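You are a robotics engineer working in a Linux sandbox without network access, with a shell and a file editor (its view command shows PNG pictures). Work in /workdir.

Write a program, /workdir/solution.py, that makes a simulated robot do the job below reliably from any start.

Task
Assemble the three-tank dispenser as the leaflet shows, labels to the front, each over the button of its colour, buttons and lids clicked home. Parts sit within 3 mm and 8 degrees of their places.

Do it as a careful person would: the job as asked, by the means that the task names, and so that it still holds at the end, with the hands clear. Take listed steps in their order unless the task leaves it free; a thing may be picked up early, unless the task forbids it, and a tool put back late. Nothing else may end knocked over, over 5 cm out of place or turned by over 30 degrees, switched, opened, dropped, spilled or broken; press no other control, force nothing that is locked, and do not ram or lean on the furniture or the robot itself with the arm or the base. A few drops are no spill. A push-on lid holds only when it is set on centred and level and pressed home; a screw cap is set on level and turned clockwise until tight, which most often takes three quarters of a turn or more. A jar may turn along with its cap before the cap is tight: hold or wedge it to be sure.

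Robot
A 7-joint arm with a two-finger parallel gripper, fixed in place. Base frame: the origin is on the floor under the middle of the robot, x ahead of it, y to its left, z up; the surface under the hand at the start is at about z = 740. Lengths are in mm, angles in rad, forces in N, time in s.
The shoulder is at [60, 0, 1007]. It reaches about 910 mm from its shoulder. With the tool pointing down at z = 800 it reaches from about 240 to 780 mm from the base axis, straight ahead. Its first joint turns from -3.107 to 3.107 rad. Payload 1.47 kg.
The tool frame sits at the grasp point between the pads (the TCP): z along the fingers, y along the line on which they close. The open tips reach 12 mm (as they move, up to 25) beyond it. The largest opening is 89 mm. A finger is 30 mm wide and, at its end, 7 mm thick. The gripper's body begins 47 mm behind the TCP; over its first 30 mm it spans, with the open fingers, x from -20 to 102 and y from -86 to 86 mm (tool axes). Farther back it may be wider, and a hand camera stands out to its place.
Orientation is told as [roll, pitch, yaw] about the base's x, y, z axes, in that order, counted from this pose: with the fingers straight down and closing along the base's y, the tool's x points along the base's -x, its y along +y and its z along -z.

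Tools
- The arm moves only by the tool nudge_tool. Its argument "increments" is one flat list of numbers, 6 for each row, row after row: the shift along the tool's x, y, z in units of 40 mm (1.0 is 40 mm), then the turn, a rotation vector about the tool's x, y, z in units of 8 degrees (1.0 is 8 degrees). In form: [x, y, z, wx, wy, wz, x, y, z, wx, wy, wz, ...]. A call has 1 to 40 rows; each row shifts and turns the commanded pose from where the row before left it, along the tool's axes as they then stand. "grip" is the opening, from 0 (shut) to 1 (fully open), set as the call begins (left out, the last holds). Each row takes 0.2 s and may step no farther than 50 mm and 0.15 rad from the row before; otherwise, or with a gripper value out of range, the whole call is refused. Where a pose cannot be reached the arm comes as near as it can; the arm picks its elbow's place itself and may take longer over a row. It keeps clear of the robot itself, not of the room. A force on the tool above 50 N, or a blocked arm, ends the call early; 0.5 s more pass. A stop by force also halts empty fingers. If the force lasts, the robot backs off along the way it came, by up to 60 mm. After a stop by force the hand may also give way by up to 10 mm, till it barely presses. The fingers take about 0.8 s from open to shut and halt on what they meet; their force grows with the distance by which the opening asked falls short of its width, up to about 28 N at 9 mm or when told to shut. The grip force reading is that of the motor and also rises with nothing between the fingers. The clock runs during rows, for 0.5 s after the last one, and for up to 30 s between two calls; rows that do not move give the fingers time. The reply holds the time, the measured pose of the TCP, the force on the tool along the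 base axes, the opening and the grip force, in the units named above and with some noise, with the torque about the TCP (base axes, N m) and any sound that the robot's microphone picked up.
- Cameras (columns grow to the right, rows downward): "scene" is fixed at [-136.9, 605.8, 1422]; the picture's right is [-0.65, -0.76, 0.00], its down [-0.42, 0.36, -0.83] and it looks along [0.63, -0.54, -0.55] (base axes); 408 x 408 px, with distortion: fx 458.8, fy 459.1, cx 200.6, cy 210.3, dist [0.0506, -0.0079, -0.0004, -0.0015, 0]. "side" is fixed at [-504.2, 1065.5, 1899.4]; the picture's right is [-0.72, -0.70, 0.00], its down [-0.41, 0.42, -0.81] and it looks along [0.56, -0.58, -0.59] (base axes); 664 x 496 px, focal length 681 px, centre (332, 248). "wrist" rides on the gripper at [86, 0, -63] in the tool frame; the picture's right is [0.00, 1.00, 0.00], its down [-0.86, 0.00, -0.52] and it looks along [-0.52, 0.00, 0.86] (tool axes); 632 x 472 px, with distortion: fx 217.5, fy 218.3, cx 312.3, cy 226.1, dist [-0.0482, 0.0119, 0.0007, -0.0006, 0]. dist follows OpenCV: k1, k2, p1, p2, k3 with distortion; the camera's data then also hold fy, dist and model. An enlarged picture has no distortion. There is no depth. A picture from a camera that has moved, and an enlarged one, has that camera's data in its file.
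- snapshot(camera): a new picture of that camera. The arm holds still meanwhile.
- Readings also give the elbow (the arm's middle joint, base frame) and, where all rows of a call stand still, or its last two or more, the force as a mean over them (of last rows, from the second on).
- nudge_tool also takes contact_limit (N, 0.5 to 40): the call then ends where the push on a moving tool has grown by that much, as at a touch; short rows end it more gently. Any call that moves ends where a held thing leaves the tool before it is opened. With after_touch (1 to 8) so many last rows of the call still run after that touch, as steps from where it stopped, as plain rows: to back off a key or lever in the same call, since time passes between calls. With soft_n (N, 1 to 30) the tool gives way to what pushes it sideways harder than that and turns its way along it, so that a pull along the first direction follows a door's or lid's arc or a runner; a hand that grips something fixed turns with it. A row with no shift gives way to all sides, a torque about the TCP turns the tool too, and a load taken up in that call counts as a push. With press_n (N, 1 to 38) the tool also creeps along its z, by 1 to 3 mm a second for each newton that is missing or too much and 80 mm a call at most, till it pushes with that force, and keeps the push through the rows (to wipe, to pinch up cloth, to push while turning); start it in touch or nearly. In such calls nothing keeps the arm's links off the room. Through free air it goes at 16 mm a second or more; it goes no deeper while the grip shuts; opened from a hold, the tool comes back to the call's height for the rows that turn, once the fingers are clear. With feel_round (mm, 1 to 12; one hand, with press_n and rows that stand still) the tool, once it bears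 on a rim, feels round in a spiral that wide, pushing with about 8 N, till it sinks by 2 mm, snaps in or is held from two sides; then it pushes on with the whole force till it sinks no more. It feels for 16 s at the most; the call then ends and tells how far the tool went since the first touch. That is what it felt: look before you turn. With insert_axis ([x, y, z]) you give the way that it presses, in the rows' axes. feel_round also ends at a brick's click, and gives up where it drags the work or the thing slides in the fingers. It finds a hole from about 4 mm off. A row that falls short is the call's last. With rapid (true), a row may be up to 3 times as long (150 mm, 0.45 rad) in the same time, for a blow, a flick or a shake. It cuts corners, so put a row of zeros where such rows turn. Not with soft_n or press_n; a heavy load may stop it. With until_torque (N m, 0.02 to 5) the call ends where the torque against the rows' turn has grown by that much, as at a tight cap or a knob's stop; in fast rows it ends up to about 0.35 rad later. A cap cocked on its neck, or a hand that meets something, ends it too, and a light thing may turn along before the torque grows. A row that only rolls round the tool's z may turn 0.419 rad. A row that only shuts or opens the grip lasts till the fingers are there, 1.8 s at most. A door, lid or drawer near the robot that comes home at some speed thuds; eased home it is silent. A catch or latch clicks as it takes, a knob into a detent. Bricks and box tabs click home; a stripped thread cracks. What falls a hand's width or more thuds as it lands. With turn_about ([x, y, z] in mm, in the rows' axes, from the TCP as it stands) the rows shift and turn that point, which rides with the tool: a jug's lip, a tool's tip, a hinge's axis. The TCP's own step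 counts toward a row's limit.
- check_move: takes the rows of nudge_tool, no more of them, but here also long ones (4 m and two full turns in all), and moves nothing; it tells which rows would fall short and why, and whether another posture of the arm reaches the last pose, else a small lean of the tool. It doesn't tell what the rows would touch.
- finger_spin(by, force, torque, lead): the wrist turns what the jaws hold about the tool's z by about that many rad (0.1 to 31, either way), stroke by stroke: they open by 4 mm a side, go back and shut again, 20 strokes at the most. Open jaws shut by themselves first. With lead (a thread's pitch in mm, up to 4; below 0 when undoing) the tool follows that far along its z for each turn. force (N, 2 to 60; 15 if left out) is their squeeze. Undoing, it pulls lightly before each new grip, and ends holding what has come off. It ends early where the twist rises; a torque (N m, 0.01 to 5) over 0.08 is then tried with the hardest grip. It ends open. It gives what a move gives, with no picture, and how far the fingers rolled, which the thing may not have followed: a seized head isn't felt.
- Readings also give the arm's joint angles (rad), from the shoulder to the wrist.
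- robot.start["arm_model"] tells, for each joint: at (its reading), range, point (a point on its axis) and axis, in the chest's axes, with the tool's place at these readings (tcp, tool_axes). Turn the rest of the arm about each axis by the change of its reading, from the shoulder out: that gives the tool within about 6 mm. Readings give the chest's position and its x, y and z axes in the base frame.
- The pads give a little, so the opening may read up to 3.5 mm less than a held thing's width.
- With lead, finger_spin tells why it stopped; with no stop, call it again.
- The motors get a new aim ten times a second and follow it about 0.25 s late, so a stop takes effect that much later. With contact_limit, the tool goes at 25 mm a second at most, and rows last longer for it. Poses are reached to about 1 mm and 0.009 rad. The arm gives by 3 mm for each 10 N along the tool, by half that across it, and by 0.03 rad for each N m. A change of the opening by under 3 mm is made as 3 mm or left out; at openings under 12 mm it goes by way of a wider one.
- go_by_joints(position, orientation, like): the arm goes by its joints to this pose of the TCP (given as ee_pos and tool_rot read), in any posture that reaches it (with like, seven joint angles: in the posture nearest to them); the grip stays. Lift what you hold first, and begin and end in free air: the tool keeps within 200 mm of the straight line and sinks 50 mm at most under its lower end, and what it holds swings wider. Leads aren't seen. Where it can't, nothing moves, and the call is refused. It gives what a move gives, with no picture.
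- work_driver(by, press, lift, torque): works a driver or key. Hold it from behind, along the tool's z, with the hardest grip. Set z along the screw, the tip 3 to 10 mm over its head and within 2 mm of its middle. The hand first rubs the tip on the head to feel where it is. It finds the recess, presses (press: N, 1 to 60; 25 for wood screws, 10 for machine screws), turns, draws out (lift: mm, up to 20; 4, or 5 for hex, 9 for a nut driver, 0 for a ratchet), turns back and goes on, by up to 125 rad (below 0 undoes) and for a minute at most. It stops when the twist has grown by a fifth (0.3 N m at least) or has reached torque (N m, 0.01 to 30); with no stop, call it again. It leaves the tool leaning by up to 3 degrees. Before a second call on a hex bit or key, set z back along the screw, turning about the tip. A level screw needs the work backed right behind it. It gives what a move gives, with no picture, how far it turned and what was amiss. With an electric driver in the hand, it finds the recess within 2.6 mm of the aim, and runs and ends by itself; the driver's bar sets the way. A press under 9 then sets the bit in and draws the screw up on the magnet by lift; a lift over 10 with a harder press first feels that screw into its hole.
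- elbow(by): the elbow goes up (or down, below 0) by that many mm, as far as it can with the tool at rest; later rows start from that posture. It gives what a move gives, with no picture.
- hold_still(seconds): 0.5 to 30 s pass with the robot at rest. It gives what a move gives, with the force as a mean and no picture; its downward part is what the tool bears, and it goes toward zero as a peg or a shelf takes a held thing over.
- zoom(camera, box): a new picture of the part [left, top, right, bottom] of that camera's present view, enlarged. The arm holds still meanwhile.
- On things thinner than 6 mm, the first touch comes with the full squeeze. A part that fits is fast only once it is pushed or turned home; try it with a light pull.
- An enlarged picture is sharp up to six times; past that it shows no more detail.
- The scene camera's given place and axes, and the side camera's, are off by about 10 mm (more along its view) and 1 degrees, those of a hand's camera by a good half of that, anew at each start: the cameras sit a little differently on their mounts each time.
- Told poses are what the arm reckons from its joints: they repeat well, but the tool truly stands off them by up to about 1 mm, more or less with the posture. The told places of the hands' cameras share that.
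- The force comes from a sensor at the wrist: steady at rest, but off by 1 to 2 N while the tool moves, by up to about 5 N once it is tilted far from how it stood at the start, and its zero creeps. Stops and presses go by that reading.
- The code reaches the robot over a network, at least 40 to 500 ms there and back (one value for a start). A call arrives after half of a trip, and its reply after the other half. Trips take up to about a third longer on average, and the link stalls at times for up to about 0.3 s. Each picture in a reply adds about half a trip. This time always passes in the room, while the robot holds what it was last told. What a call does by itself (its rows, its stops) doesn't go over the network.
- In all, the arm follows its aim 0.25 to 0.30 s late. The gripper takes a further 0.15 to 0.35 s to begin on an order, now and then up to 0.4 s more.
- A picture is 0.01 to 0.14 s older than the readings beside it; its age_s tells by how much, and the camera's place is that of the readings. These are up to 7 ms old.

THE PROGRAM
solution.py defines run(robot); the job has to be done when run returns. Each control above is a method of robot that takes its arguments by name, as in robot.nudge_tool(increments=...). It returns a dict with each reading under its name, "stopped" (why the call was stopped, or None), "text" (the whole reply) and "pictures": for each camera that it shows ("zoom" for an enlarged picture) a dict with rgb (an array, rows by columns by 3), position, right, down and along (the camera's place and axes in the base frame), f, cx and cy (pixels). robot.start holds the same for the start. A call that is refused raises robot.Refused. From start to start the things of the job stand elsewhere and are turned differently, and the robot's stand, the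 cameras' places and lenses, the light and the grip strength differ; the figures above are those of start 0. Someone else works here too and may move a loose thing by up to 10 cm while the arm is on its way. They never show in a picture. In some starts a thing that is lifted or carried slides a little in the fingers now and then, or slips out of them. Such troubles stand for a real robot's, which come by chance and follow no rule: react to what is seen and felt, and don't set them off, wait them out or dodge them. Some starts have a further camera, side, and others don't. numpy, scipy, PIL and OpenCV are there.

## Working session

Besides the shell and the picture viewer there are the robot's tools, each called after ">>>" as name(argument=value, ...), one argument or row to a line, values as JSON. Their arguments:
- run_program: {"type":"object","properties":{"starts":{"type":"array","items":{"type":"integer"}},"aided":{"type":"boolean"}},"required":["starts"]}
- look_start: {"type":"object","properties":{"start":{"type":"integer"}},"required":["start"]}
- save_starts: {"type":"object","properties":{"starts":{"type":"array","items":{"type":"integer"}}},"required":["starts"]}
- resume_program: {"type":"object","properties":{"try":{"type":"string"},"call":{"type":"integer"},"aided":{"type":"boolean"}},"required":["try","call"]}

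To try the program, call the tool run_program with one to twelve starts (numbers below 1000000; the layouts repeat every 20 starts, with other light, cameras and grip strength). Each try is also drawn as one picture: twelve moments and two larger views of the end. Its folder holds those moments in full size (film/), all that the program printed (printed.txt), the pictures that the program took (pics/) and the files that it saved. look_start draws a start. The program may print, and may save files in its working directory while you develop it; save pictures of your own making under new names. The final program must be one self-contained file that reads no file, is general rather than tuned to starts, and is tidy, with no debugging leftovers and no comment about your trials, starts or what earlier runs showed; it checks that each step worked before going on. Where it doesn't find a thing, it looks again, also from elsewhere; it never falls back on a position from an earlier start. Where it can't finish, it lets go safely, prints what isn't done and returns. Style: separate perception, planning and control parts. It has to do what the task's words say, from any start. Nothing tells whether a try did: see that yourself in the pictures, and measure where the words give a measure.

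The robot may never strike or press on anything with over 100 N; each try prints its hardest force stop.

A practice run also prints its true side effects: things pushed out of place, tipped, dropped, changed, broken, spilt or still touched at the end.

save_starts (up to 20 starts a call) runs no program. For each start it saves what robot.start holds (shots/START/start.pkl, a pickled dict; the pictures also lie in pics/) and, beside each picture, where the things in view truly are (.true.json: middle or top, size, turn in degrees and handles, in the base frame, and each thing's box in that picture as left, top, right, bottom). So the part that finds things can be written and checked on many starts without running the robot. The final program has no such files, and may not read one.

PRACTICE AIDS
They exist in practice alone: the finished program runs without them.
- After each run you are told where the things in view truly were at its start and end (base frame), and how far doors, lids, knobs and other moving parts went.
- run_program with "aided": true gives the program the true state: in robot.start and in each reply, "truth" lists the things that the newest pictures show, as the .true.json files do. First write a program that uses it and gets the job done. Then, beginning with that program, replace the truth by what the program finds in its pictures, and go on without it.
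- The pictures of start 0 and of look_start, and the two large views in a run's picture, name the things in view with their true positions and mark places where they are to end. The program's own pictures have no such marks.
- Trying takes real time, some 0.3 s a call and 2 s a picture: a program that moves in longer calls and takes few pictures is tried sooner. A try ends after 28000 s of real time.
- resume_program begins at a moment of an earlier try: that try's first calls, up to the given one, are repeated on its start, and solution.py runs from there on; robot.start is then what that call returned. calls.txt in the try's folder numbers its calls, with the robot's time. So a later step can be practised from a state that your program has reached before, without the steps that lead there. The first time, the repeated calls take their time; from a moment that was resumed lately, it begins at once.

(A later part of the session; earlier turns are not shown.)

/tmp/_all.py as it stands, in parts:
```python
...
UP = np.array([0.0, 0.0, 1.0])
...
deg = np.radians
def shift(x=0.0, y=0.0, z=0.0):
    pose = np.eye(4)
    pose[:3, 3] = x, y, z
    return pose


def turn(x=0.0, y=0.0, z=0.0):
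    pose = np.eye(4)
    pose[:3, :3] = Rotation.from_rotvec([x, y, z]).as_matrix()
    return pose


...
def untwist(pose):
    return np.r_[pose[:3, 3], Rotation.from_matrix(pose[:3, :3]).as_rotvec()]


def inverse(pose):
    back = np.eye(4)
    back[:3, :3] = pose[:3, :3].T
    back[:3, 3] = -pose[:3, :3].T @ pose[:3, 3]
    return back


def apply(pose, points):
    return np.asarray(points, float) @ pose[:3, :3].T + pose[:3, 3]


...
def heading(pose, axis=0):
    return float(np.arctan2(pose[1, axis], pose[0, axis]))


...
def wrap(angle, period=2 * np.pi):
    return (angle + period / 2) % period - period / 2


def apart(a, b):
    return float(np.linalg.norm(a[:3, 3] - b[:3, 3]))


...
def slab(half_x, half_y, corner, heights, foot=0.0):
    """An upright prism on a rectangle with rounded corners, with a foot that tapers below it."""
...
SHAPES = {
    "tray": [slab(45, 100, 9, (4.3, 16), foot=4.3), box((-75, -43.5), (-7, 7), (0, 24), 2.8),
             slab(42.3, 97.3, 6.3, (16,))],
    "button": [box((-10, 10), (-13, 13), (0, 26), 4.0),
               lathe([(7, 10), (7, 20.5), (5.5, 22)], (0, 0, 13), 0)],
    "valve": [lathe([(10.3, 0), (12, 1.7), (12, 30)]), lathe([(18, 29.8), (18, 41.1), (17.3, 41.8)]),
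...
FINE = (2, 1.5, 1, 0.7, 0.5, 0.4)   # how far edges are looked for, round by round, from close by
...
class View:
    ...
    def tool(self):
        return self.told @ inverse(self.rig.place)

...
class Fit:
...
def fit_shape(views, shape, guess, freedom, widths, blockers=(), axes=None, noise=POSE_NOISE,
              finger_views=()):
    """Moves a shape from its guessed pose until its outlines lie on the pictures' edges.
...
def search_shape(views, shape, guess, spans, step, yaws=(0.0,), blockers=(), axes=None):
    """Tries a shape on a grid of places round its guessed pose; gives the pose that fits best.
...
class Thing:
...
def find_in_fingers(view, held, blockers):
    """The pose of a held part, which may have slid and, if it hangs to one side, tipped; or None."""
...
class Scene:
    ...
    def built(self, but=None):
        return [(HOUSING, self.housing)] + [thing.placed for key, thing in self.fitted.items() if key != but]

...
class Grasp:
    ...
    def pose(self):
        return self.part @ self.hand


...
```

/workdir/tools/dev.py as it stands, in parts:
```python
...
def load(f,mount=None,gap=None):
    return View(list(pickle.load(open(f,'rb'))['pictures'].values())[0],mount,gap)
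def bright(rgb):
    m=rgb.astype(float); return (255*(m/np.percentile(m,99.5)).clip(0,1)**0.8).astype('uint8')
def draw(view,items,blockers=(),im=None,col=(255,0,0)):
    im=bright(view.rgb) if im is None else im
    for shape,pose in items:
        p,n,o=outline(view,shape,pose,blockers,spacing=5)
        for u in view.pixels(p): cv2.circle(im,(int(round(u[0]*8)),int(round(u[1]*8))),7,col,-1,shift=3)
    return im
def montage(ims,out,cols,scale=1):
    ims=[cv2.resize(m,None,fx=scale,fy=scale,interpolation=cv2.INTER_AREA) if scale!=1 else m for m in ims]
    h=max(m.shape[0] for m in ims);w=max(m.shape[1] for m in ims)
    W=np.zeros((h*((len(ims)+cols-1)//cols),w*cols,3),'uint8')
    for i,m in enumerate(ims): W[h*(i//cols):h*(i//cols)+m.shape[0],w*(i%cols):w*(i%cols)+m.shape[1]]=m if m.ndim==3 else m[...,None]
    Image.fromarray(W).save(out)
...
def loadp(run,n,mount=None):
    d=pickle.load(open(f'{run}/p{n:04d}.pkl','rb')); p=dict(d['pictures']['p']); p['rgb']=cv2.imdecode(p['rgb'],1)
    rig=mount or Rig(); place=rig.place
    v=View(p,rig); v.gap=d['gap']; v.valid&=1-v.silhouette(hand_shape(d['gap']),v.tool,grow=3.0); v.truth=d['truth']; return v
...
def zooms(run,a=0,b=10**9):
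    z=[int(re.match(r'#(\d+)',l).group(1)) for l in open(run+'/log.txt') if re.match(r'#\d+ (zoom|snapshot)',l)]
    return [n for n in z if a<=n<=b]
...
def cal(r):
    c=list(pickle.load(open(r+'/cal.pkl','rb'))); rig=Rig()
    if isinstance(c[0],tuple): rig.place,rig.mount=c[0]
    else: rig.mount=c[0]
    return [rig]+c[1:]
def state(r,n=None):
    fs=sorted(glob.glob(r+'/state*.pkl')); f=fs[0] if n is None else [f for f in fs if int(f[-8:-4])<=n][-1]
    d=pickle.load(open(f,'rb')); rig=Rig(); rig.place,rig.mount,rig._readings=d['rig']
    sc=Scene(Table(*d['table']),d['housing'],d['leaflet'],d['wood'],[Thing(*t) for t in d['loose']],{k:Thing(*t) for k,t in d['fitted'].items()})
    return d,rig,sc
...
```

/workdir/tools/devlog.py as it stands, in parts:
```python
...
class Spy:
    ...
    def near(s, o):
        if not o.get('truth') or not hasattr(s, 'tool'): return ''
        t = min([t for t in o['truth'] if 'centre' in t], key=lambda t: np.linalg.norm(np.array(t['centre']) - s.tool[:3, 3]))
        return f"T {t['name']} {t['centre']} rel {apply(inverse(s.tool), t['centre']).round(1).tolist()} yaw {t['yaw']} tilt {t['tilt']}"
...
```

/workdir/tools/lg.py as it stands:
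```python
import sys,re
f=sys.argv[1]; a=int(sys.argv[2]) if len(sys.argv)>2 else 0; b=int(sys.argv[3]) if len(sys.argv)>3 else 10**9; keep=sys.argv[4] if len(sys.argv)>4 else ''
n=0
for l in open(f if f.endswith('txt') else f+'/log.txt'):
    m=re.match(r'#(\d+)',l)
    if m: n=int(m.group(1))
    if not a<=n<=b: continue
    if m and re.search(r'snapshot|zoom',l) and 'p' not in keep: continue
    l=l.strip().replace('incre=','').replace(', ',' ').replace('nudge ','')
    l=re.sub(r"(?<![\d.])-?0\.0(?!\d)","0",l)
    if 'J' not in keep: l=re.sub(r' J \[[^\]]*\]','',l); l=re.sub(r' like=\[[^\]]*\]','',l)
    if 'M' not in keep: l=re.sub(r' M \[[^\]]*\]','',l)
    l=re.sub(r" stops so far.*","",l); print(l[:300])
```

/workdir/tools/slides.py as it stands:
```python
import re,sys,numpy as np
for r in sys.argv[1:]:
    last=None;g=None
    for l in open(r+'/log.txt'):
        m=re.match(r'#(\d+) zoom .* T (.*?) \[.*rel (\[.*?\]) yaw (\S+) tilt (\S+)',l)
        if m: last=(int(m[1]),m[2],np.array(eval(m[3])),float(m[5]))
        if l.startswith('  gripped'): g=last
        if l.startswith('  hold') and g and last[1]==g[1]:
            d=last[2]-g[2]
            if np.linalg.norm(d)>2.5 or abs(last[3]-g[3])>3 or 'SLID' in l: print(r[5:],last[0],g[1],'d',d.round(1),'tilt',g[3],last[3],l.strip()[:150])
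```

```bash
cd /workdir && for r in runs/02[234]_*; do [ -f $r/cal.pkl ] && echo "$(basename $r) $(grep ^CAL $r/log.txt | cut -c4-130)"; done; python3 - <<'E'
import re,glob,numpy as np
np.set_printoptions(precision=2,suppress=True)
for r in sorted(glob.glob('/workdir/runs/02[234]_*')):
    S={};k=None
    for l in open(r+'/log.txt'):
        if l.startswith('====='): k=l.split()[1]
        m=re.match(r'  seat ([\d.]+) (\d+) \[(.*)\]',l)
        if m: S.setdefault(k=='lid',[]).append([float(m[1])]+list(map(float,m[3].split()[:3])))
    if len(S)==2: print(r[14:].ljust(12),'housing',np.mean(S[False],0),'min',np.min(S[False],0)[0],'sd',np.std(S[False],0)[1:],'| tank',np.mean(S[True],0),np.std(S[True],0)[1:])
E
```

```text
022_start0  [ 1.27  4.53  5.41  0.18  0.26 -0.48] [ 86.18  -0.07 -63.83] [550.92 -55.55 740.  ] -0.014808049684482334 [ 97.89  24.39 -56.8
022_start1  [  6.76  -4.43 -13.27   0.68  -0.34  -0.19] [ 86.46  -0.2  -63.92] [600.21 -55.15 740.  ] 0.016411627093047297 [ 99.01  23.83 
022_start3  [-1.77 -6.54 -7.66 -0.57 -0.33 -0.62] [ 86.74  -0.13 -63.79] [550.47  -4.38 740.  ] 0.04692321036083245 [ 97.67  24.46 -55.12]
022_start4  [ 4.72  1.9  -3.14 -0.44 -0.07 -0.12] [ 86.42   0.12 -64.04] [599.81  -5.57 740.  ] -0.07612029457797037 [ 95.88  23.73 -54.17
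022_start6  [-0.93 -2.07 -6.77  0.38 -0.75  0.29] [ 86.47  -0.11 -63.92] [500.21  -4.58 740.  ] 0.10330323729820073 [ 97.05  23.29 -55.49]
022_start8  [ 0.22 -3.38 -0.28 -0.28 -0.5  -0.07] [ 86.5    0.05 -63.97] [500.03 -55.31 740.  ] 0.05115235227227456 [ 97.41  23.62 -54.88]
023_start10  [ 2.99 -2.71 -9.97  0.19 -0.41 -0.5 ] [ 86.75  -0.05 -63.81] [ 552.08 -104.35  740.  ] 0.047168823876983755 [ 97.71  23.53 -54
023_start11  [ 3.06 -7.48  4.91  0.14 -0.47  0.39] [ 86.61  -0.07 -63.58] [450.01  -5.3  740.  ] -0.055965076862349944 [ 96.38  22.85 -54.3
023_start14  [ 4.43 -1.01 -6.63 -0.5   0.14 -0.05] [ 86.31  -0.12 -63.66] [600.26  -5.32 740.  ] 0.08459584894033602 [100.24  23.   -54.85]
023_start3  [-1.83 -6.52 -7.59 -0.56 -0.32 -0.61] [ 86.74  -0.16 -63.78] [550.59  -4.38 740.  ] 0.04071342665005478 [ 99.59  23.93 -55.31]
023_start4  [ 4.73  2.05 -3.19 -0.41 -0.07 -0.12] [ 86.37   0.08 -63.95] [599.77  -5.67 740.  ] -0.1110517070490794 [ 96.7   23.65 -54.64]
024_start12  [ 4.46  1.33 -5.32  0.   -0.17 -0.33] [ 86.58  -0.02 -63.72] [ 601.59 -154.82  740.  ] 0.08869846006136087 [ 93.68  21.09 -51.
024_start13  [ -0.09  -1.14 -14.15  -0.84  -0.14  -0.23] [ 86.54  -0.32 -63.85] [ 599.2  -104.61  740.  ] -0.013835922678026883 [ 97.56  22
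024_start14  [ 4.49 -0.84 -6.64 -0.45  0.14 -0.07] [ 86.32  -0.23 -63.68] [600.47  -5.33 740.  ] 0.11370402834051056 [ 98.89  22.88 -54.82]
024_start15  [ 6.62  4.05  5.44  0.17  0.72 -0.05] [ 86.54   0.   -63.83] [ 649.95 -105.51  740.  ] -0.07251292490587849 [ 99.83  24.63 -56
024_start16  [10.4  -3.    0.36  0.39 -0.01  0.06] [ 86.43  -0.17 -63.66] [ 500.13 -105.6   740.  ] -0.04420387030160178 [ 97.96  23.49 -55
024_start9  [-3.04  0.13  7.17  0.02  0.03 -0.  ] [ 86.41   0.11 -63.83] [650.65  -4.53 740.  ] 0.05482397087533249 [ 97.91  23.15 -56.48]
022_start0   housing [ 0.82  0.11 -0.01 -0.11] min 0.71 sd [0.35 0.27 0.2 ] | tank [ 0.54  0.82 -0.09  0.52] [0.44 0.21 0.2 ]
022_start1   housing [ 0.82  0.06  0.21 -0.09] min 0.7 sd [0.41 0.16 0.18] | tank [ 0.55  0.62 -0.14  0.5 ] [0.49 0.34 0.1 ]
022_start3   housing [ 0.83 -0.02 -0.22 -0.13] min 0.68 sd [0.46 0.37 0.24] | tank [0.57 0.13 0.09 0.61] [0.68 0.33 0.15]
022_start4   housing [ 0.84 -0.06 -0.18 -0.19] min 0.67 sd [0.3  0.28 0.17] | tank [ 0.53  0.5  -0.25  0.53] [0.47 0.23 0.12]
022_start6   housing [ 0.84  0.38  0.   -0.01] min 0.7 sd [0.44 0.23 0.23] | tank [0.6  0.7  0.16 0.57] [0.48 0.48 0.34]
022_start8   housing [ 0.82  0.21 -0.1  -0.09] min 0.53 sd [0.51 0.21 0.22] | tank [ 0.59  0.37 -0.06  0.69] [0.83 0.27 0.25]
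023_start10  housing [0.77 0.71 0.45 0.07] min 0.35 sd [0.84 0.4  0.46] | tank [ 0.58  0.53 -0.28  0.44] [0.32 0.15 0.26]
023_start11  housing [0.78 0.54 0.16 0.07] min 0.68 sd [0.45 0.17 0.18] | tank [ 0.55  0.16 -0.2   0.6 ] [0.42 0.28 0.19]
023_start14  housing [ 0.79  0.47  0.55 -0.02] min 0.69 sd [0.34 0.62 0.21] | tank [0.57 0.53 0.6  0.47] [0.4  0.5  0.18]
023_start3   housing [ 0.81 -0.03 -0.31 -0.15] min 0.65 sd [0.33 0.35 0.17] | tank [ 0.59  0.12 -0.29  0.68] [0.27 0.4  0.3 ]
023_start4   housing [ 0.84  0.04 -0.04 -0.15] min 0.71 sd [0.33 0.23 0.2 ] | tank [ 0.57  0.17 -0.07  0.44] [0.47 0.17 0.22]
024_start12  housing [0.76 0.39 0.01 0.05] min 0.64 sd [0.47 0.24 0.23] | tank [ 0.53  0.89 -0.34  0.5 ] [0.26 0.26 0.17]
024_start13  housing [ 0.81  0.12 -0.37 -0.2 ] min 0.52 sd [0.62 0.5  0.48] | tank [ 0.59  0.68 -0.14  0.56] [0.67 0.13 0.24]
024_start14  housing [ 0.81  0.35  0.68 -0.03] min 0.68 sd [0.43 0.68 0.21] | tank [ 0.57 -0.11  0.1   0.35] [0.77 0.67 0.26]
024_start15  housing [ 0.83  0.15 -0.02  0.01] min 0.73 sd [0.43 0.16 0.24] | tank [0.56 0.82 0.05 0.44] [0.29 0.26 0.17]
024_start16  housing [ 0.79  0.18  0.15 -0.15] min 0.63 sd [0.31 0.16 0.18] | tank [0.53 0.37 0.52 0.34] [0.32 0.25 0.12]
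024_start9   housing [ 0.81 -0.2  -0.71 -0.35] min 0.7 sd [0.31 0.52 0.25] | tank [ 0.56  0.02 -0.88  0.32] [0.37 0.5  0.25]
```

```bash
cd /workdir && f() { python3 tools/lg.py "$@" | grep -v "^#.*zoom \[\(6\|310\) 57\|go_by\|^hole\|^tank" | cut -c1-230; }; f runs/024_start14 564 571 p; cat > /tmp/a.py <<'E'
exec(open('tools/dev.py').read())
r='runs/024_start14'
d,rig,sc=state(r,566)
ims=[]
for n in (zooms(r,560,571)[-1],617):
    v=loadp(r,n,rig); t=sc.fitted['tank',1]
    im=bright(v.rgb); ims+= [im.copy(), draw(v,[t.placed])]
    print([(x['name'],x['centre'],x['yaw'],x['tilt']) for x in v.truth if 'yellow label' in x['name'] or 'lid' in x['name']], t.pose[:3,3])
montage(ims,'view/a.png',2)
E
python3 /tmp/a.py
```

```text
#565 [-67.7 313.0 -224.7 0.1 0.1 -8.6 36] -> 899.4 [601.2 -6.0 1001.7] [-0.3 -0.1 0.1] F [-0.3 0.8 0] gap 17.7 28.0
#566 zoom [220 194 389 320] T tank lid [601.0 -6.0 976.0] rel [0.3 0.1 25.7] yaw 90.0 tilt 0
hold 0.89 209 [ 0.13 -0.23  0.65 -0.01 -0.36 -0.03] | slid 0.89 209 [ 0.11 -0.23  0.68 -0.01 -0.36 -0.03]
seat 0.59 152 [ 1.06  1.05 -0.39 -0.    0.   -0.33]
#567 [-1.2 1.3 1.0 0 0.4 0.3 1] -> 900.7 [602.5 -4.8 1000.5] [-0.2 0.4 0.1] F [-0.5 0.4 0.1] gap 17.7 28.2
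#568 [0 0 0 0 0 0 2] -> 901.8 [602.5 -4.6 1000.8] [-0.2 0.4 0.1] F [-0.53 0.63 -0.04] gap 17.7 28.0
#569 [0 0 10.0 0 0 0 2] conta=6.0 -> 902.9 [602.9 -4.7 990.4] [-0.2 0.4 0.1] F [-0.2 0.9 -0.3] gap 17.7 27.8
#570 [0.4 0 0.5 0 -0.1 0.2 1] -> 903.8 [601.8 -4.6 990.5] [-0.2 0.4 -0.4] F [-0.1 0.9 -0.3] gap 17.7 27.4
#571 [-0.3 0 0.6 0.1 -0.1 -0.1 1] -> 904.7 [602.7 -4.6 989.3] [-0.2 0.4 -0.3] F [0.3 0.8 -0.3] gap 17.7 27.7
[('yellow label tank', [600.0, -5.0, 903.0], -90.0, 0), ('tank lid', [436.0, -137.0, 752.0], 93.0, 0), ('tank lid', [601.0, 75.0, 954.0], 0.0, 0), ('tank lid', [601.0, -6.0, 976.0], 90.0, 0)] [600.47  -5.33 858.  ]
[('yellow label tank', [599.0, -6.0, 903.0], -92.0, 0), ('tank lid', [436.0, -137.0, 752.0], 93.0, 0), ('tank lid', [601.0, 75.0, 954.0], 0.0, 0), ('tank lid', [598.0, -7.0, 970.0], 89.0, 1)] [600.47  -5.33 858.  ]
```

View /workdir/view/a.png

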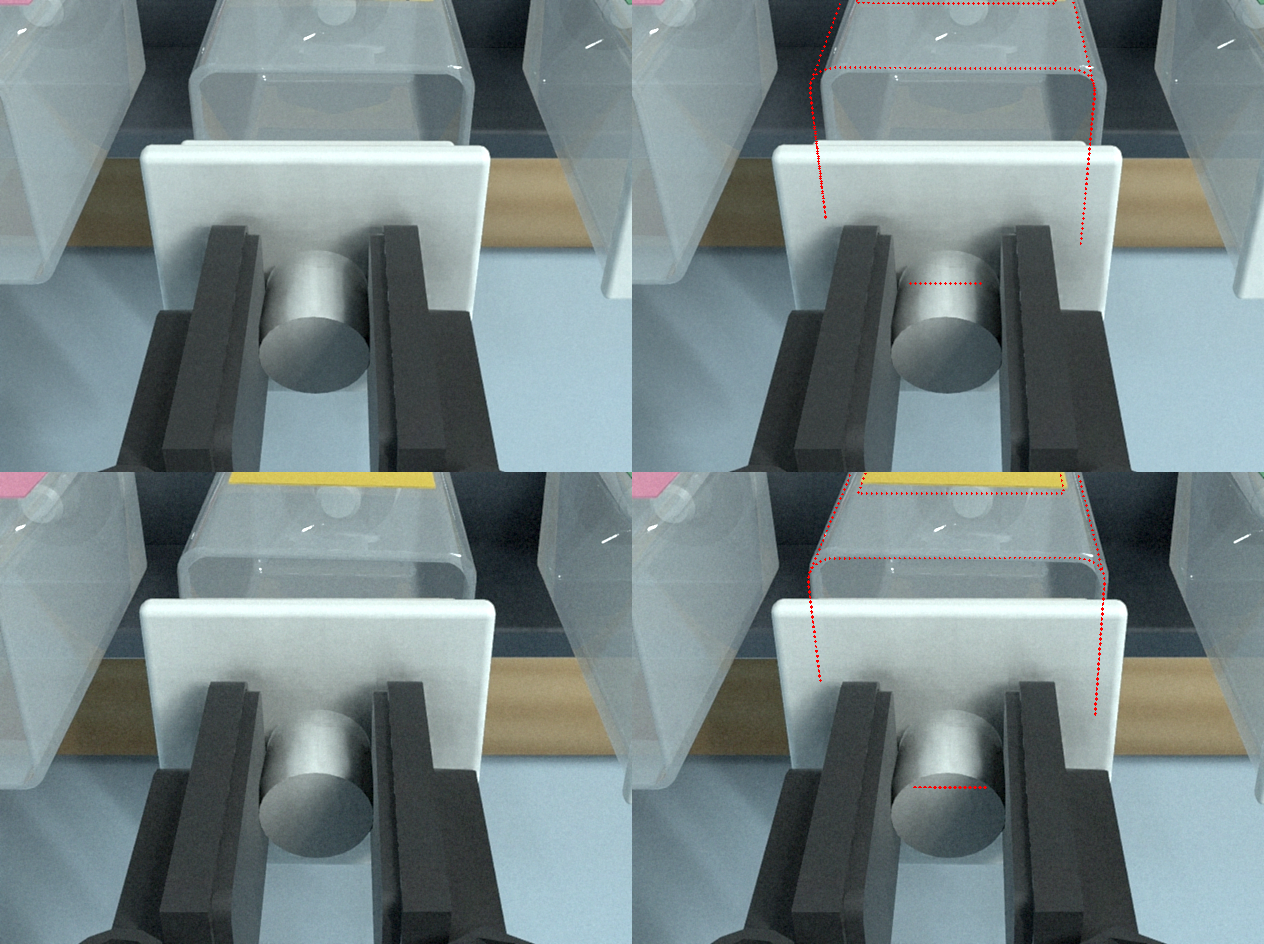

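```bash
cd /workdir && cat > /tmp/a.py <<'E'
exec(open('tools/dev.py').read())
for r in ['runs/024_start14','runs/023_start10','runs/024_start12','runs/024_start13','runs/024_start16','runs/022_start0']:
    rig=cal(r)[0]; L=open(r+'/log.txt').read().split('\n'); D=[]; prev=''; ages=[]
    for l in L:
        m=re.match(r'#(\d+) zoom',l)
        if m and re.match(r'#\d+ nudge',prev) and 'conta' not in prev and 'grip' not in prev:
            d=pickle.load(open(f'{r}/p{int(m[1]):04d}.pkl','rb')); p=d['pictures']['p']
            D.append(np.linalg.norm(np.array(p['position'])-(d['tool']@rig.place)[:3,3])); ages.append(p.get('age_s',0))
        if l.startswith('#'): prev=l
    T=[(float(a[1]),int(a[0])) for a in re.findall(r'nudge incre=\[0.0, 0.0, 0.0, 0.0, 0.0, 0.0, (2)\] -> ([\d.]+)','\n'.join(L))]
    print(r,len(D),'moved since reading: median',np.median(D).round(2),'90%',np.percentile(D,90).round(2),'max',max(D).round(2),'age',np.percentile(ages,[0,50,100]))
E
python3 /tmp/a.py; sed -n '40,50p' runs/024_start14/calls.txt | tr '\n' ';'; echo; sed -n '40,50p' runs/023_start10/calls.txt | tr '\n' ';'
```

```text
runs/024_start14 69 moved since reading: median 0.47 90% 0.81 max 1.17 age [0.02 0.03 0.05]
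runs/023_start10 72 moved since reading: median 0.71 90% 1.04 max 1.74 age [0.02 0.04 0.06]
runs/024_start12 106 moved since reading: median 0.6 90% 0.95 max 1.12 age [0.02 0.04 0.06]
runs/024_start13 67 moved since reading: median 0.67 90% 1.04 max 1.25 age [0.02 0.04 0.05]
runs/024_start16 73 moved since reading: median 0.58 90% 0.95 max 1.18 age [0.02 0.03 0.05]
runs/022_start0 60 moved since reading: median 0.34 90% 0.53 max 0.91 age [0.02 0.03 0.05]
40 49.0 s check_move;41 52.7 s nudge_tool;42 52.9 s zoom;43 53.2 s check_move;44 59.3 s nudge_tool;45 59.5 s zoom;46 59.8 s check_move;47 64.7 s nudge_tool;48 64.9 s zoom;49 65.2 s check_move;50 67.3 s nudge_tool;
40 44.5 s check_move;41 50.5 s nudge_tool;42 50.6 s zoom;43 50.7 s check_move;44 55.8 s nudge_tool;45 55.8 s zoom;46 55.9 s check_move;47 57.9 s nudge_tool;48 58.0 s zoom;49 59.8 s nudge_tool;50 60.3 s check_move;
```

```bash
cd /workdir && cat > /tmp/lidfit.py <<'E'
exec(open('tools/dev.py').read())
cases=[]
for r in sorted(glob.glob('runs/02[234]_*')):
    if not os.path.exists(r+'/cal.pkl'): continue
    L=open(r+'/log.txt').read().split('\n'); step=None; n=0; first=True
    for l in L:
        m=re.match(r'#(\d+)',l); n=int(m[1]) if m else n
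        if l.startswith('====='): step=l.split()[1:]; first=True
        if l.startswith('  hold') and step[0]=='lid' and first:
            first=False; d,rig,sc=state(r,n); v=loadp(r,n,rig); bay=int(step[1])
            if ('tank',bay) not in sc.fitted: continue
            tank=sc.fitted['tank',bay]; near=lambda k,p: min([t for t in v.truth if t['name'].endswith(k)],key=lambda t:np.linalg.norm(np.array(t['centre'])-p))
            tl=near('lid',v.tool[:3,3]); tt=near('tank',tank.pose[:3,3]+45*UP)
            if np.linalg.norm(np.array(tl['centre'][:2])-tank.pose[:2,3])>8 or tl['tilt']>2: continue
            P=shift(*tl['centre'])@shift(z=-12.5)@turn(z=heading(sc.housing)+wrap(deg(tl['yaw'])-heading(sc.housing),np.pi/2))
            lid=fit_shape([v],SHAPES['lid'],P,(1.5,.4,1.5,.01,.03,.04),FINE,noise=0.0).pose
            cases.append((r[5:],n,v,tank,lid,np.array(tt['centre'][:2])-tl['centre'][:2],sc.housing))
def test(name,f):
    E=[];M=[]
    for r,n,v,tank,lid,true,H in cases:
        fit=f(v,tank,[(SHAPES['lid'],lid)]); top=apply(fit.pose,(0,0,90)); e=(top[:2]-apply(lid,(0,0,12.5))[:2]-true)@H[:2,:2]; E.append([*e,fit.pose[2,3]-858,np.degrees(heading(fit.pose)-heading(H))]); M.append(fit.match)
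    E=np.array(E); print(name.ljust(22),'mean',E.mean(0),'sd',E.std(0),'max',np.abs(E).max(0),'match',np.mean(M).round(2),np.min(M).round(2),'>1.2:',(np.abs(E[:,:2]).max(1)>1.2).sum(),'of',len(E))
test('none',lambda v,t,b: Fit(t.pose,0,0,0))
test('old',lambda v,t,b: fit_shape([v],*t.placed,(1,1,.3,0,0,.02),FINE[1:],b,noise=0.0))
for inner in (22.4,22.7,23.0):
  for full in (0,1):
    S=(SHAPES['tank'] if full else SHAPES['tank'][1:2])+[slab(inner,inner,4.6-25+inner,(90,))]
    def new(v,t,b):
        g=search_shape([v],S,t.pose,(3,3,0),0.5,deg([-2,0,2]),b)
        return fit_shape([v],S,g,(1,1,.3,0,0,.02),FINE[2:],b,noise=0.0)
    test(f'inner {inner} full {full}',new)
E
python3 /tmp/lidfit.py
```

```text
none                   mean [ 0.1   0.05 -0.    0.  ] sd [0.74 0.73 0.   0.  ] max [1.97 1.81 0.   0.  ] match 0.0 0 >1.2: 9 of 50
old                    mean [ 0.77 -0.02  0.31  0.11] sd [0.7  0.39 0.21 0.66] max [2.03 0.94 0.63 1.81] match 0.72 0.54 >1.2: 14 of 50
inner 22.4 full 0      mean [-0.36 -0.13  0.14 -0.48] sd [0.43 0.39 0.06 0.53] max [1.12 0.89 0.27 1.98] match 0.55 0.48 >1.2: 0 of 50
inner 22.4 full 1      mean [ 0.01 -0.06  0.1  -0.18] sd [0.5  0.42 0.16 0.63] max [1.72 1.24 0.54 2.27] match 0.66 0.53 >1.2: 2 of 50
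inner 22.7 full 0      mean [-0.09 -0.08  0.15 -0.26] sd [0.42 0.37 0.08 0.44] max [0.83 0.92 0.31 1.77] match 0.59 0.52 >1.2: 0 of 50
inner 22.7 full 1      mean [ 0.09 -0.06  0.14 -0.16] sd [0.46 0.38 0.15 0.48] max [1.73 0.91 0.48 1.75] match 0.71 0.56 >1.2: 1 of 50
inner 23.0 full 0      mean [ 0.18 -0.07  0.08 -0.17] sd [0.41 0.38 0.08 0.45] max [1.05 0.91 0.24 1.71] match 0.61 0.52 >1.2: 0 of 50
inner 23.0 full 1      mean [ 0.24 -0.06  0.14 -0.14] sd [0.44 0.39 0.16 0.46] max [1.82 0.9  0.5  1.71] match 0.73 0.57 >1.2: 1 of 50
```

```bash
cd /workdir && f() { python3 tools/lg.py "$@" | grep -v "^#.*zoom \[\(6\|310\) 57\|go_by\|^hole\|^tank" | cut -c1-230; }; f runs/024_start9 486 497 p;  f runs/023_start3 444 454 p; cat > /tmp/a.py <<'E'
exec(open('tools/dev.py').read())
ims=[]
for r,n in (('runs/024_start9',492),('runs/023_start3',449)):
    d,rig,sc=state(r,n); v=loadp(r,n,rig); h=Thing(*d['held'])
    im=bright(v.rgb); ims+= [im.copy(), draw(v,[(SHAPES['tank'],shift(z=12)@v.tool@h.pose)])]
montage(ims,'view/a.png',2)
E
python3 /tmp/a.py
```

```text
#486 zoom [183 139 456 343] T pink label tank [680.0 439.0 785.0] rel [15.1 -0.4 45.0] yaw 87.0 tilt 0
seen (0.91 1.0 0 0) [-0.2   0.82 -0.    0.    0.   -0.49]
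#487 [0 0 0 0 0 0 1] grip=0 -> 726.0 [679.5 434.3 832.3] [0.1 -24.2 86.6] F [-0.24 0.87 -0.47] gap 49.9 27.6
#488 zoom [178 135 461 347] T pink label tank [680.0 439.0 785.0] rel [15.1 -0.3 45.1] yaw 87.0 tilt 0
gripped 0.84 220 [ 0.02  1.05 -0.55  0.18  0.1   0.56]
#490 [371.0 333.1 -187.4 -27.4 -0.1 -60.0 40] -> 736.6 [497.1 -54.1 850.7] [0.7 -24.5 152.3] F [-0.2 0.9 -1.3] gap 49.9 28.2
#491 [96.7 121.5 -180.7 -48.1 0.2 -106.1 30] -> 743.2 [649.8 -78.6 975.0] [0 -24.7 -90.9] F [-0.1 0.6 -0.9] gap 49.9 27.9
#492 zoom [158 108 482 350] T pink label tank [649.0 -86.0 928.0] rel [12.9 -0.7 45.8] yaw -91.0 tilt 1
hold 0.53 135 [-0.41  1.83 -0.4   0.6   0.11  0.  ] | slid 0.51 125 [ -0.34   7.03 -11.62   5.18   0.06   0.03]
TROUBLE tank 2 it can't be told how the tank lies in the fingers
#493 [0 0 0 0 0 0 2] -> 744.7 [649.9 -78.6 975.3] [0 -24.7 -90.9] F [0.08 0.42 -0.74] gap 49.9 27.6
ASIDE tank 0 [485.95 -97.04 740.  ] [485.82 -91.35 844.3  -19.02 -18.97 -89.21]
#495 [33.1 -164.8 108.7 0.1 0 0.1 21] -> 750.4 [485.0 -92.2 862.4] [0 -24.6 -91.0] F [0 0.7 -1.0] gap 49.9 27.4
#496 zoom [170 104 469 327] T pink label tank [485.0 -99.0 815.0] rel [13.5 0.1 45.9] yaw -91.0 tilt 1
hold 0.6 207 [-0.49  1.06 -1.14 -0.1   0.11  0.01] | slid 0.68 199 [-0.56 -6.87  3.16 -6.56  0.18 -0.02] SLID
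#497 [-3.5 0.3 4.0 -0.1 6.6 0 2] -> 751.8 [484.8 -96.0 860.4] [0 -17.9 -90.9] F [-0.6 0.7 -1.2] gap 49.9 27.7
#444 [0 0 0 0 0 0 1] grip=0 -> 727.5 [542.1 194.7 827.3] [-0.1 0.2 160.3] F [-0.66 -0.33 0.08] gap 50.0 27.7
#445 zoom [194 188 438 370] T yellow label tank [543.0 194.0 785.0] rel [1.0 0.4 42.3] yaw 70.0 tilt 0
gripped 0.82 264 [-0.18 -0.05  0.32  0.11 -0.17 -0.01]
#447 [18.5 10.3 -114.5 -0.1 0.3 151.0 40] -> 737.7 [470.1 -2.6 941.4] [0.2 1.9 9.3] F [-9.0 0.7 1.7] gap 50.0 27.8
#448 [-76.5 -9.0 -28.2 0 0 9.3 9] -> 742.3 [553.1 -5.4 980.6] [-0.2 -1.0 0] F [-1.2 0.8 16.9] gap 50.0 27.5
#449 zoom [178 165 456 373] T yellow label tank [547.0 -6.0 916.0] rel [7.3 -0.3 64.5] yaw -90.0 tilt 15
hold 0.34 236 [-4.56 -0.18 -0.37 -0.08  2.28 -0.01] | slid 0.41 223 [  3.69   0.06 -16.18  -0.04  -3.01   0.01] SLID
TROUBLE tank 1 it can't be told how the tank lies in the fingers
#450 [0 0 0 0 0 0 2] -> 743.9 [553.2 -5.4 980.5] [-0.3 -1.2 0] F [-0.76 0.76 16.41] gap 50.0 28.2
ASIDE tank 0 [386.92 -97.35 740.  ] [387.64 -97.16 839.3   -0.11   0.17   0.08]
#452 [163.2 -92.6 113.7 0 0 0 23] -> 749.9 [387.7 -97.9 856.9] [-0.1 -0.1 0] F [-0.6 0.2 -0.5] gap 50.0 28.3
#453 zoom [196 171 437 351] T yellow label tank [381.0 -98.0 793.0] rel [6.8 0 63.9] yaw -90.0 tilt 15
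hold 0.46 260 [ 1.87  0.11  1.45  0.03 -3.98  0.01] | slid 0.58 248 [ 11.27   0.21 -22.61   0.12   0.07   0.03] SLID
#454 [11.5 0 -22.6 0.1 -0.1 0 2] -> 751.5 [376.2 -97.6 879.7] [-0.1 -0.2 0] F [-0.5 0.2 -0.9] gap 50.0 27.6
```

View /workdir/view/a.png

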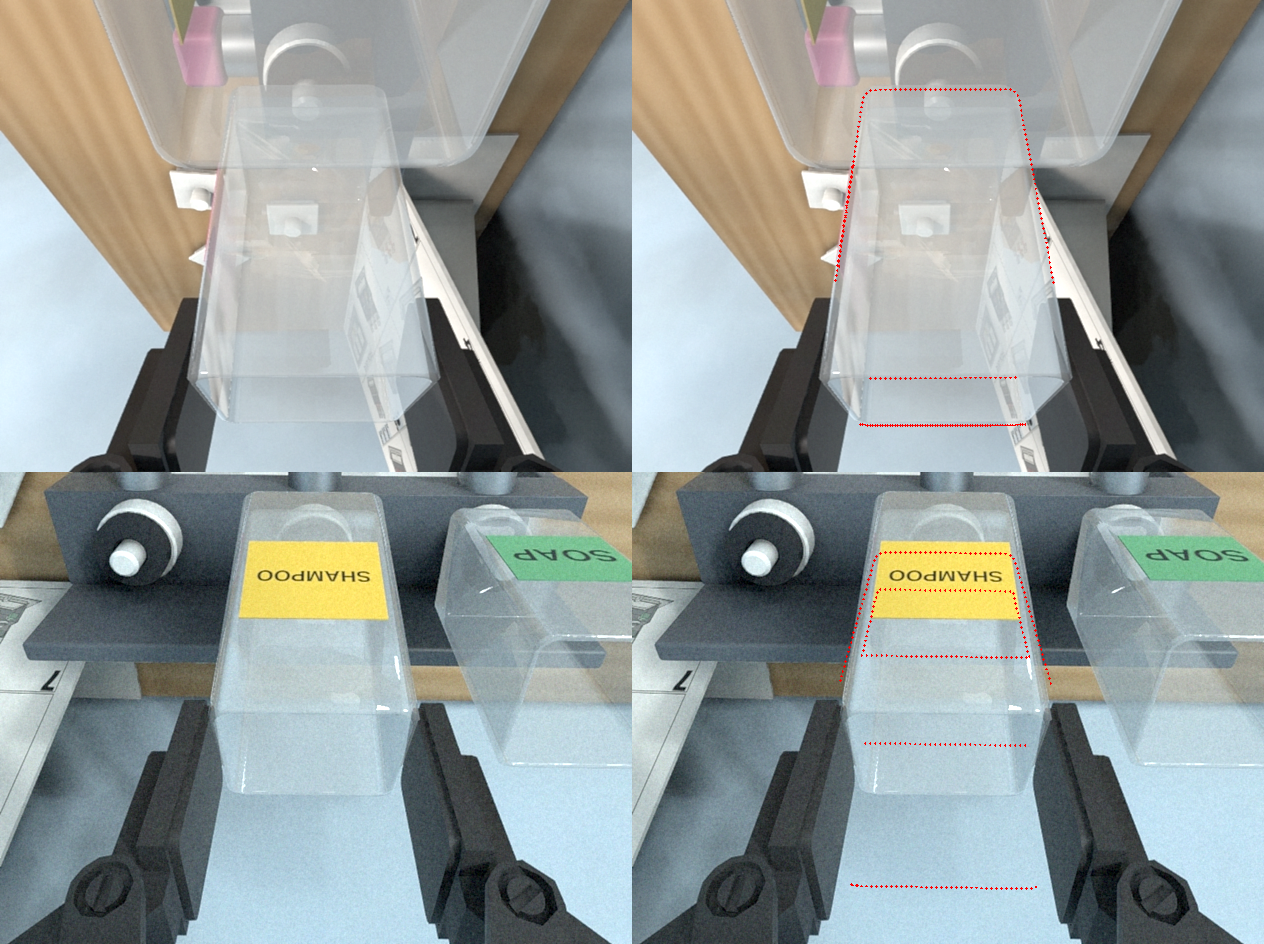

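```bash
cd /workdir && cat > /tmp/tankhold.py <<'E'
exec(open('tools/dev.py').read())
cases=[]
for r in sorted(glob.glob('runs/02[1234]_*')):
    if not os.path.exists(r+'/cal.pkl'): continue
    step=None; n=0
    for l in open(r+'/log.txt'):
        m=re.match(r'#(\d+)',l); n=int(m[1]) if m else n
        if l.startswith('PICK'): step=l.split()[1]
        if l.startswith('  hold') and step=='tank':
            d,rig,sc=state(r,n); v=loadp(r,n,rig)
            t=min([t for t in v.truth if t['name'].endswith('tank')],key=lambda t:np.linalg.norm(np.array(t['centre'])-apply(v.tool,(0,0,40))))
            if t['tilt']>2: continue
            P=shift(*t['centre'])@shift(z=-45)@turn(z=deg(t['yaw']+90)); rel=inverse(v.tool)@P
            cases.append((r[5:],n,v,P,sc,abs(rel[1,1])<.5))
def test(name,S,margin=0.07):
    SHAPES['tank']=S; out=[]
    for r,n,v,P,sc,side in cases:
        row=[side]
        for slide in (0,12):
            log=[]; globals()['LOG']=lambda *a: log.append(a)
            G=shift(0.4*slide,0,slide)@P if slide else P
            pose=find_in_fingers(v,Thing('tank',inverse(v.tool)@G),sc.built()); a=log[0]
            row+=[a[1],a[5],np.nan if pose is None else apart(pose,P)]
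        out.append(row)
    out=np.array(out,float)
    for side in (0,1):
        o=out[out[:,0]==side]; print(name,'side',side,len(o),'match',np.percentile(o[:,1],[0,10,50]),'slid-fit gain max',(o[:,2]-o[:,1]).max().round(2),'err',np.nanpercentile(o[:,3],[50,90,100]),'none',np.isnan(o[:,3]).sum(),'| slid 12: unslid match max',o[:,4].max(),'wrong',(o[:,6]>2.5).sum(),'none',np.isnan(o[:,6]).sum())
S0=list(SHAPES['tank']); RIM=slab(22.75,22.75,2.35,(90,))
test('old',S0); test('rim',S0+[RIM])
E
python3 /tmp/tankhold.py
```

```text
old side 0 54 match [0.62 0.72 0.75] slid-fit gain max 0.01 err [1.06 1.55 3.6 ] none 0 | slid 12: unslid match max 0.54 wrong 4 none 5
old side 1 12 match [0.53 0.65 0.78] slid-fit gain max 0.06 err [1.23 1.8  2.22] none 1 | slid 12: unslid match max 0.48 wrong 10 none 2
rim side 0 54 match [0.47 0.58 0.61] slid-fit gain max 0.08 err [1.09 1.76 2.97] none 1 | slid 12: unslid match max 0.45 wrong 5 none 7
rim side 1 12 match [0.44 0.53 0.59] slid-fit gain max 0.06 err [1.06 1.88 2.05] none 3 | slid 12: unslid match max 0.48 wrong 4 none 8
```

```bash
cd /workdir && python3 - <<'E'
s=open('/tmp/tankhold.py').read()
s=s[:s.index('def test')]+'''
def test(name):
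    rng=np.random.default_rng(0)
    for side in (0,1):
        E=[];none=0;M=[]
        for r,n,v,P,sc,sd in cases:
            if sd!=side: continue
            base=find_in_fingers(v,Thing('tank',inverse(v.tool)@P),sc.built()); base=P if base is None else base
            for k in range(2+4*side):
                x=v.tool[:3,0]*(1,1,0); x/=np.linalg.norm(x); c=v.tool@shift(z=15)
                G=shift(*x*rng.uniform(-8,8)+UP*rng.uniform(2,21))@c@turn(y=deg(rng.uniform(-4,4)))@inverse(c)@base
                pose=find_in_fingers(v,Thing('tank',inverse(v.tool)@G),sc.built())
                if pose is None: none+=1
                else: e=untwist(inverse(base)@pose); E.append([np.hypot(*e[:2]),abs(e[2]),np.degrees(np.linalg.norm(e[3:]))])
        E=np.array(E); print(name,'side',side,'n',len(E),'none',none,'xy',np.percentile(E[:,0],[50,80,95]),'z',np.percentile(E[:,1],[50,80,95]),'rot',np.percentile(E[:,2],[50,80,95]),'bad',((E[:,0]>2)|(E[:,1]>3)).sum())
test('old')
'''
open('/tmp/tankhold.py','w').write(s)
E
python3 /tmp/tankhold.py; python3 tools/slides.py runs/02[1234]_start* 2>&1 | tail -30 | cut -c1-200
```

```text
old side 0 n 108 none 0 xy [0.03 0.08 0.22] z [0.01 0.05 0.32] rot [0.08 0.12 0.36] bad 0
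old side 1 n 68 none 4 xy [0.26 4.35 6.26] z [ 0.15  7.17 14.68] rot [0.58 3.85 7.49] bad 30
022_start3 174 yellow push button d [23.1 -0.4 18.9] tilt 90.0 47.0 hold 0.64 48 [-0.18 -0.    0.3  -0.02  0.03  0.01] | slid 0.77 76 [  1.87  -0.05   2.4    0.   -26.29   0.02] SLID
022_start3 177 yellow push button d [23.3 -0.1 18.8] tilt 90.0 47.0 hold 0.7 71 [-0.33 -0.06  0.46 -0.    1.72 -0.  ] | slid 0.69 72 [ 1.39 -0.09 -2.46 -0.01 -5.99  0.  ]
022_start3 185 yellow push button d [23.2  0.1 19.4] tilt 90.0 22.0 hold 0.8 36 [-0.3  -0.    0.21 -0.01  0.59  0.02] | slid 0.82 100 [  1.61  -0.04   7.1   -0.01 -25.43   0.06]
022_start3 188 yellow push button d [24.1 -0.3 19.3] tilt 90.0 22.0 hold 0.38 61 [-0.3  -0.03  0.91 -0.01 -0.15  0.01] | slid 0.38 61 [-0.74 -0.04  1.78 -0.    0.47  0.  ]
022_start3 196 yellow push button d [23.8  0.4 19.8] tilt 90.0 23.0 hold 0.76 37 [-0.26 -0.    0.38 -0.03  0.79  0.04] | slid 0.8 95 [  2.72   0.04   6.07  -0.02 -25.3    0.05]
022_start3 202 yellow push button d [23.8  1.  19.2] tilt 90.0 23.0 hold 0.31 82 [ 0.16  0.   -0.15 -0.01 -0.41  0.01] | slid 0.31 83 [ 3.74  0.11 -7.81 -0.   -7.03  0.01]
022_start4 117 drip tray d [-1.  -0.3  3. ] tilt 0.0 3.0 hold 0.56 213 [-0.55 -0.16 -2.05 -0.2   1.38  0.07] | slid 0.77 212 [-0.45  0.18 -3.79  0.02  3.05  0.08] SLID
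022_start8 425 pink label tank d [-0.4  0.1  2.5] tilt 0.0 0.0 hold 0.75 251 [-0.88  0.04 -3.59 -0.03  0.83 -0.02] | slid 0.75 250 [-0.88  0.03 -3.63 -0.03  0.86 -0.02]
023_start10 111 drip tray d [ 3.5 -2.  -0.2] tilt 0.0 1.0 hold 0.78 213 [-1.14  0.08  1.95  0.14 -0.03  0.02] | slid 0.78 214 [-1.17  0.06  1.95  0.15  0.01  0.03]
023_start10 137 drip tray d [ 3.7 -2.3 -0.6] tilt 0.0 1.0 hold 0.76 212 [ 0.03 -0.26  0.18 -0.01 -0.04 -0.11] | slid 0.76 212 [ 0.05 -0.28  0.18 -0.   -0.05 -0.1 ]
023_start10 181 green push button d [-1.2 -2.3  0. ] tilt 90.0 90.0 hold 0.94 49 [-1.65  0.37  1.74 -0.01 -0.78  0.06] | slid 0.95 50 [-2.08  0.31  2.18 -0.02 -1.49  0.05]
023_start10 190 green push button d [-1.2 -3.1 -0.9] tilt 90.0 89.0 hold 0.96 56 [-0.04  0.44  0.08 -0.04 -0.31  0.07] | slid 0.96 56 [-0.02  0.47  0.07 -0.04 -0.32  0.07]
023_start10 476 seal ring d [3.5 1.3 1.4] tilt 0.0 0.0 hold 0.84 139 [ 0.85 -0.07 -1.   -0.   -0.16 -0.  ] | slid 0.84 140 [ 2.06 -0.13 -1.9  -0.01 -0.81 -0.  ]
023_start10 612 pink label tank d [ 0.3 -3.  -0.3] tilt 0.0 0.0 hold 0.78 245 [ 0.24  0.62 -0.87 -0.01  0.53 -0.07] | slid 0.78 245 [ 0.26  0.62 -0.9  -0.01  0.53 -0.06]
023_start14 127 yellow push button d [-0.9 -0.6  3.8] tilt 90.0 88.0 hold 0.67 44 [-2.92  0.05 -0.37  0.1   4.5  -0.01] | slid 0.99 47 [ 0.42  0.01 -3.47  0.05  0.76 -0.02] SLID
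023_start3 84 drip tray d [-0.3 -0.5  1.2] tilt 0.0 2.0 hold 0.69 215 [-1.07 -0.42 -0.61 -0.28  1.53 -0.09] | slid 0.77 214 [ 0.08  0.38 -1.65 -0.03  1.7   0.15] SLID
023_start3 449 yellow label tank d [ 6.3 -0.7 22.2] tilt 0.0 15.0 hold 0.34 236 [-4.56 -0.18 -0.37 -0.08  2.28 -0.01] | slid 0.41 223 [  3.69   0.06 -16.18  -0.04  -3.01   0.01] SLID
023_start3 453 yellow label tank d [ 5.8 -0.4 21.6] tilt 0.0 15.0 hold 0.46 260 [ 1.87  0.11  1.45  0.03 -3.98  0.01] | slid 0.58 248 [ 11.27   0.21 -22.61   0.12   0.07   0.03] SLID
023_start3 549 pink label tank d [-0.5 -2.3  1.3] tilt 0.0 0.0 hold 0.76 247 [ 0.06 -0.02 -1.06  0.05  0.52 -0.06] | slid 0.75 246 [ 0.08 -0.07 -1.27 -0.02  0.61 -0.01]
023_start4 389 seal ring d [0.9 0.6 3.1] tilt 0.0 6.0 hold 0.53 143 [ 0.6   0.14  0.13  0.03 -3.15 -0.03] | slid 0.87 143 [-1.34 -0.37 -3.88 -0.02  5.68  0.06] SLID
024_start12 216 yellow push button d [ 2.3 -0.8 -0.8] tilt 90.0 90.0 hold 0.97 52 [ 0.56  0.01  0.15  0.01 -1.34 -0.01] | slid 0.97 52 [ 0.82 -0.02 -0.05  0.01 -1.72 -0.01]
024_start12 598 seal ring d [ 12.9   0.2 -25.4] tilt 0.0 62.0 hold 0.25 153 [ 0.05  0.09 -0.47  0.05  5.38 -0.01] | slid 0.66 188 [ -6.99   0.74 -19.46   0.13   0.27  -0.02] SLID
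024_start12 603 seal ring d [ 12.4   0.3 -26.1] tilt 0.0 62.0 hold 0.23 223 [ 2.1   0.29  1.09  0.05 -3.05  0.  ] | slid 0.79 277 [ -4.93   1.08 -17.57   0.29  -0.57  -0.05] SLID
024_start12 608 seal ring d [ 12.6   0.  -25.6] tilt 0.0 63.0 hold 0.16 304 [-1.41 -0.1  -0.5   0.    2.26 -0.02] | slid 0.81 288 [ -4.2    0.36 -15.22   0.11   0.61  -0.03] SLID
024_start12 616 seal ring d [ 12.9   0.  -26.1] tilt 0.0 62.0 hold 0.01 308 [ 0.53  0.1  -0.1   0.03 -0.35 -0.  ] | slid 0.01 306 [-10.72  -0.03 -11.95  -0.    -0.04   0.  ]
024_start13 144 drip tray d [-2.  -2.5 -1.8] tilt 0.0 0.0 hold 0.72 212 [-0.25 -0.55  0.54 -0.25 -0.22 -0.17] | slid 0.7 215 [-1.76  0.42  1.68  0.01 -0.18  0.14]
024_start14 244 valve d [0.3 0.8 7.1] tilt 0.0 0.0 hold 0.52 102 [-4.93  0.1   0.65  0.13  4.61  0.01] | slid 0.87 99 [-0.98 -0.01 -5.81 -0.02 -0.01 -0.  ] SLID
024_start14 582 tank lid d [-2.2 -0.8  0.4] tilt 0.0 4.0 hold 0.91 207 [ 1.65 -0.02 -0.36 -0.03 -2.58  0.12] | slid 0.9 207 [ 1.58 -0.02 -0.52 -0.03 -2.06  0.11]
024_start15 926 tank lid d [ 0.7 -0.4  0.3] tilt 0.0 0.0 hold 0.61 201 [ 3.54 -0.05  0.81  0.01 -8.8  -0.1 ] | slid 0.87 200 [ 1.57  0.02  0.11  0.    1.41 -0.05] SLID
024_start9 496 pink label tank d [-1.6  0.4  0.8] tilt 0.0 1.0 hold 0.6 207 [-0.49  1.06 -1.14 -0.1   0.11  0.01] | slid 0.68 199 [-0.56 -6.87  3.16 -6.56  0.18 -0.02] SLID
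```

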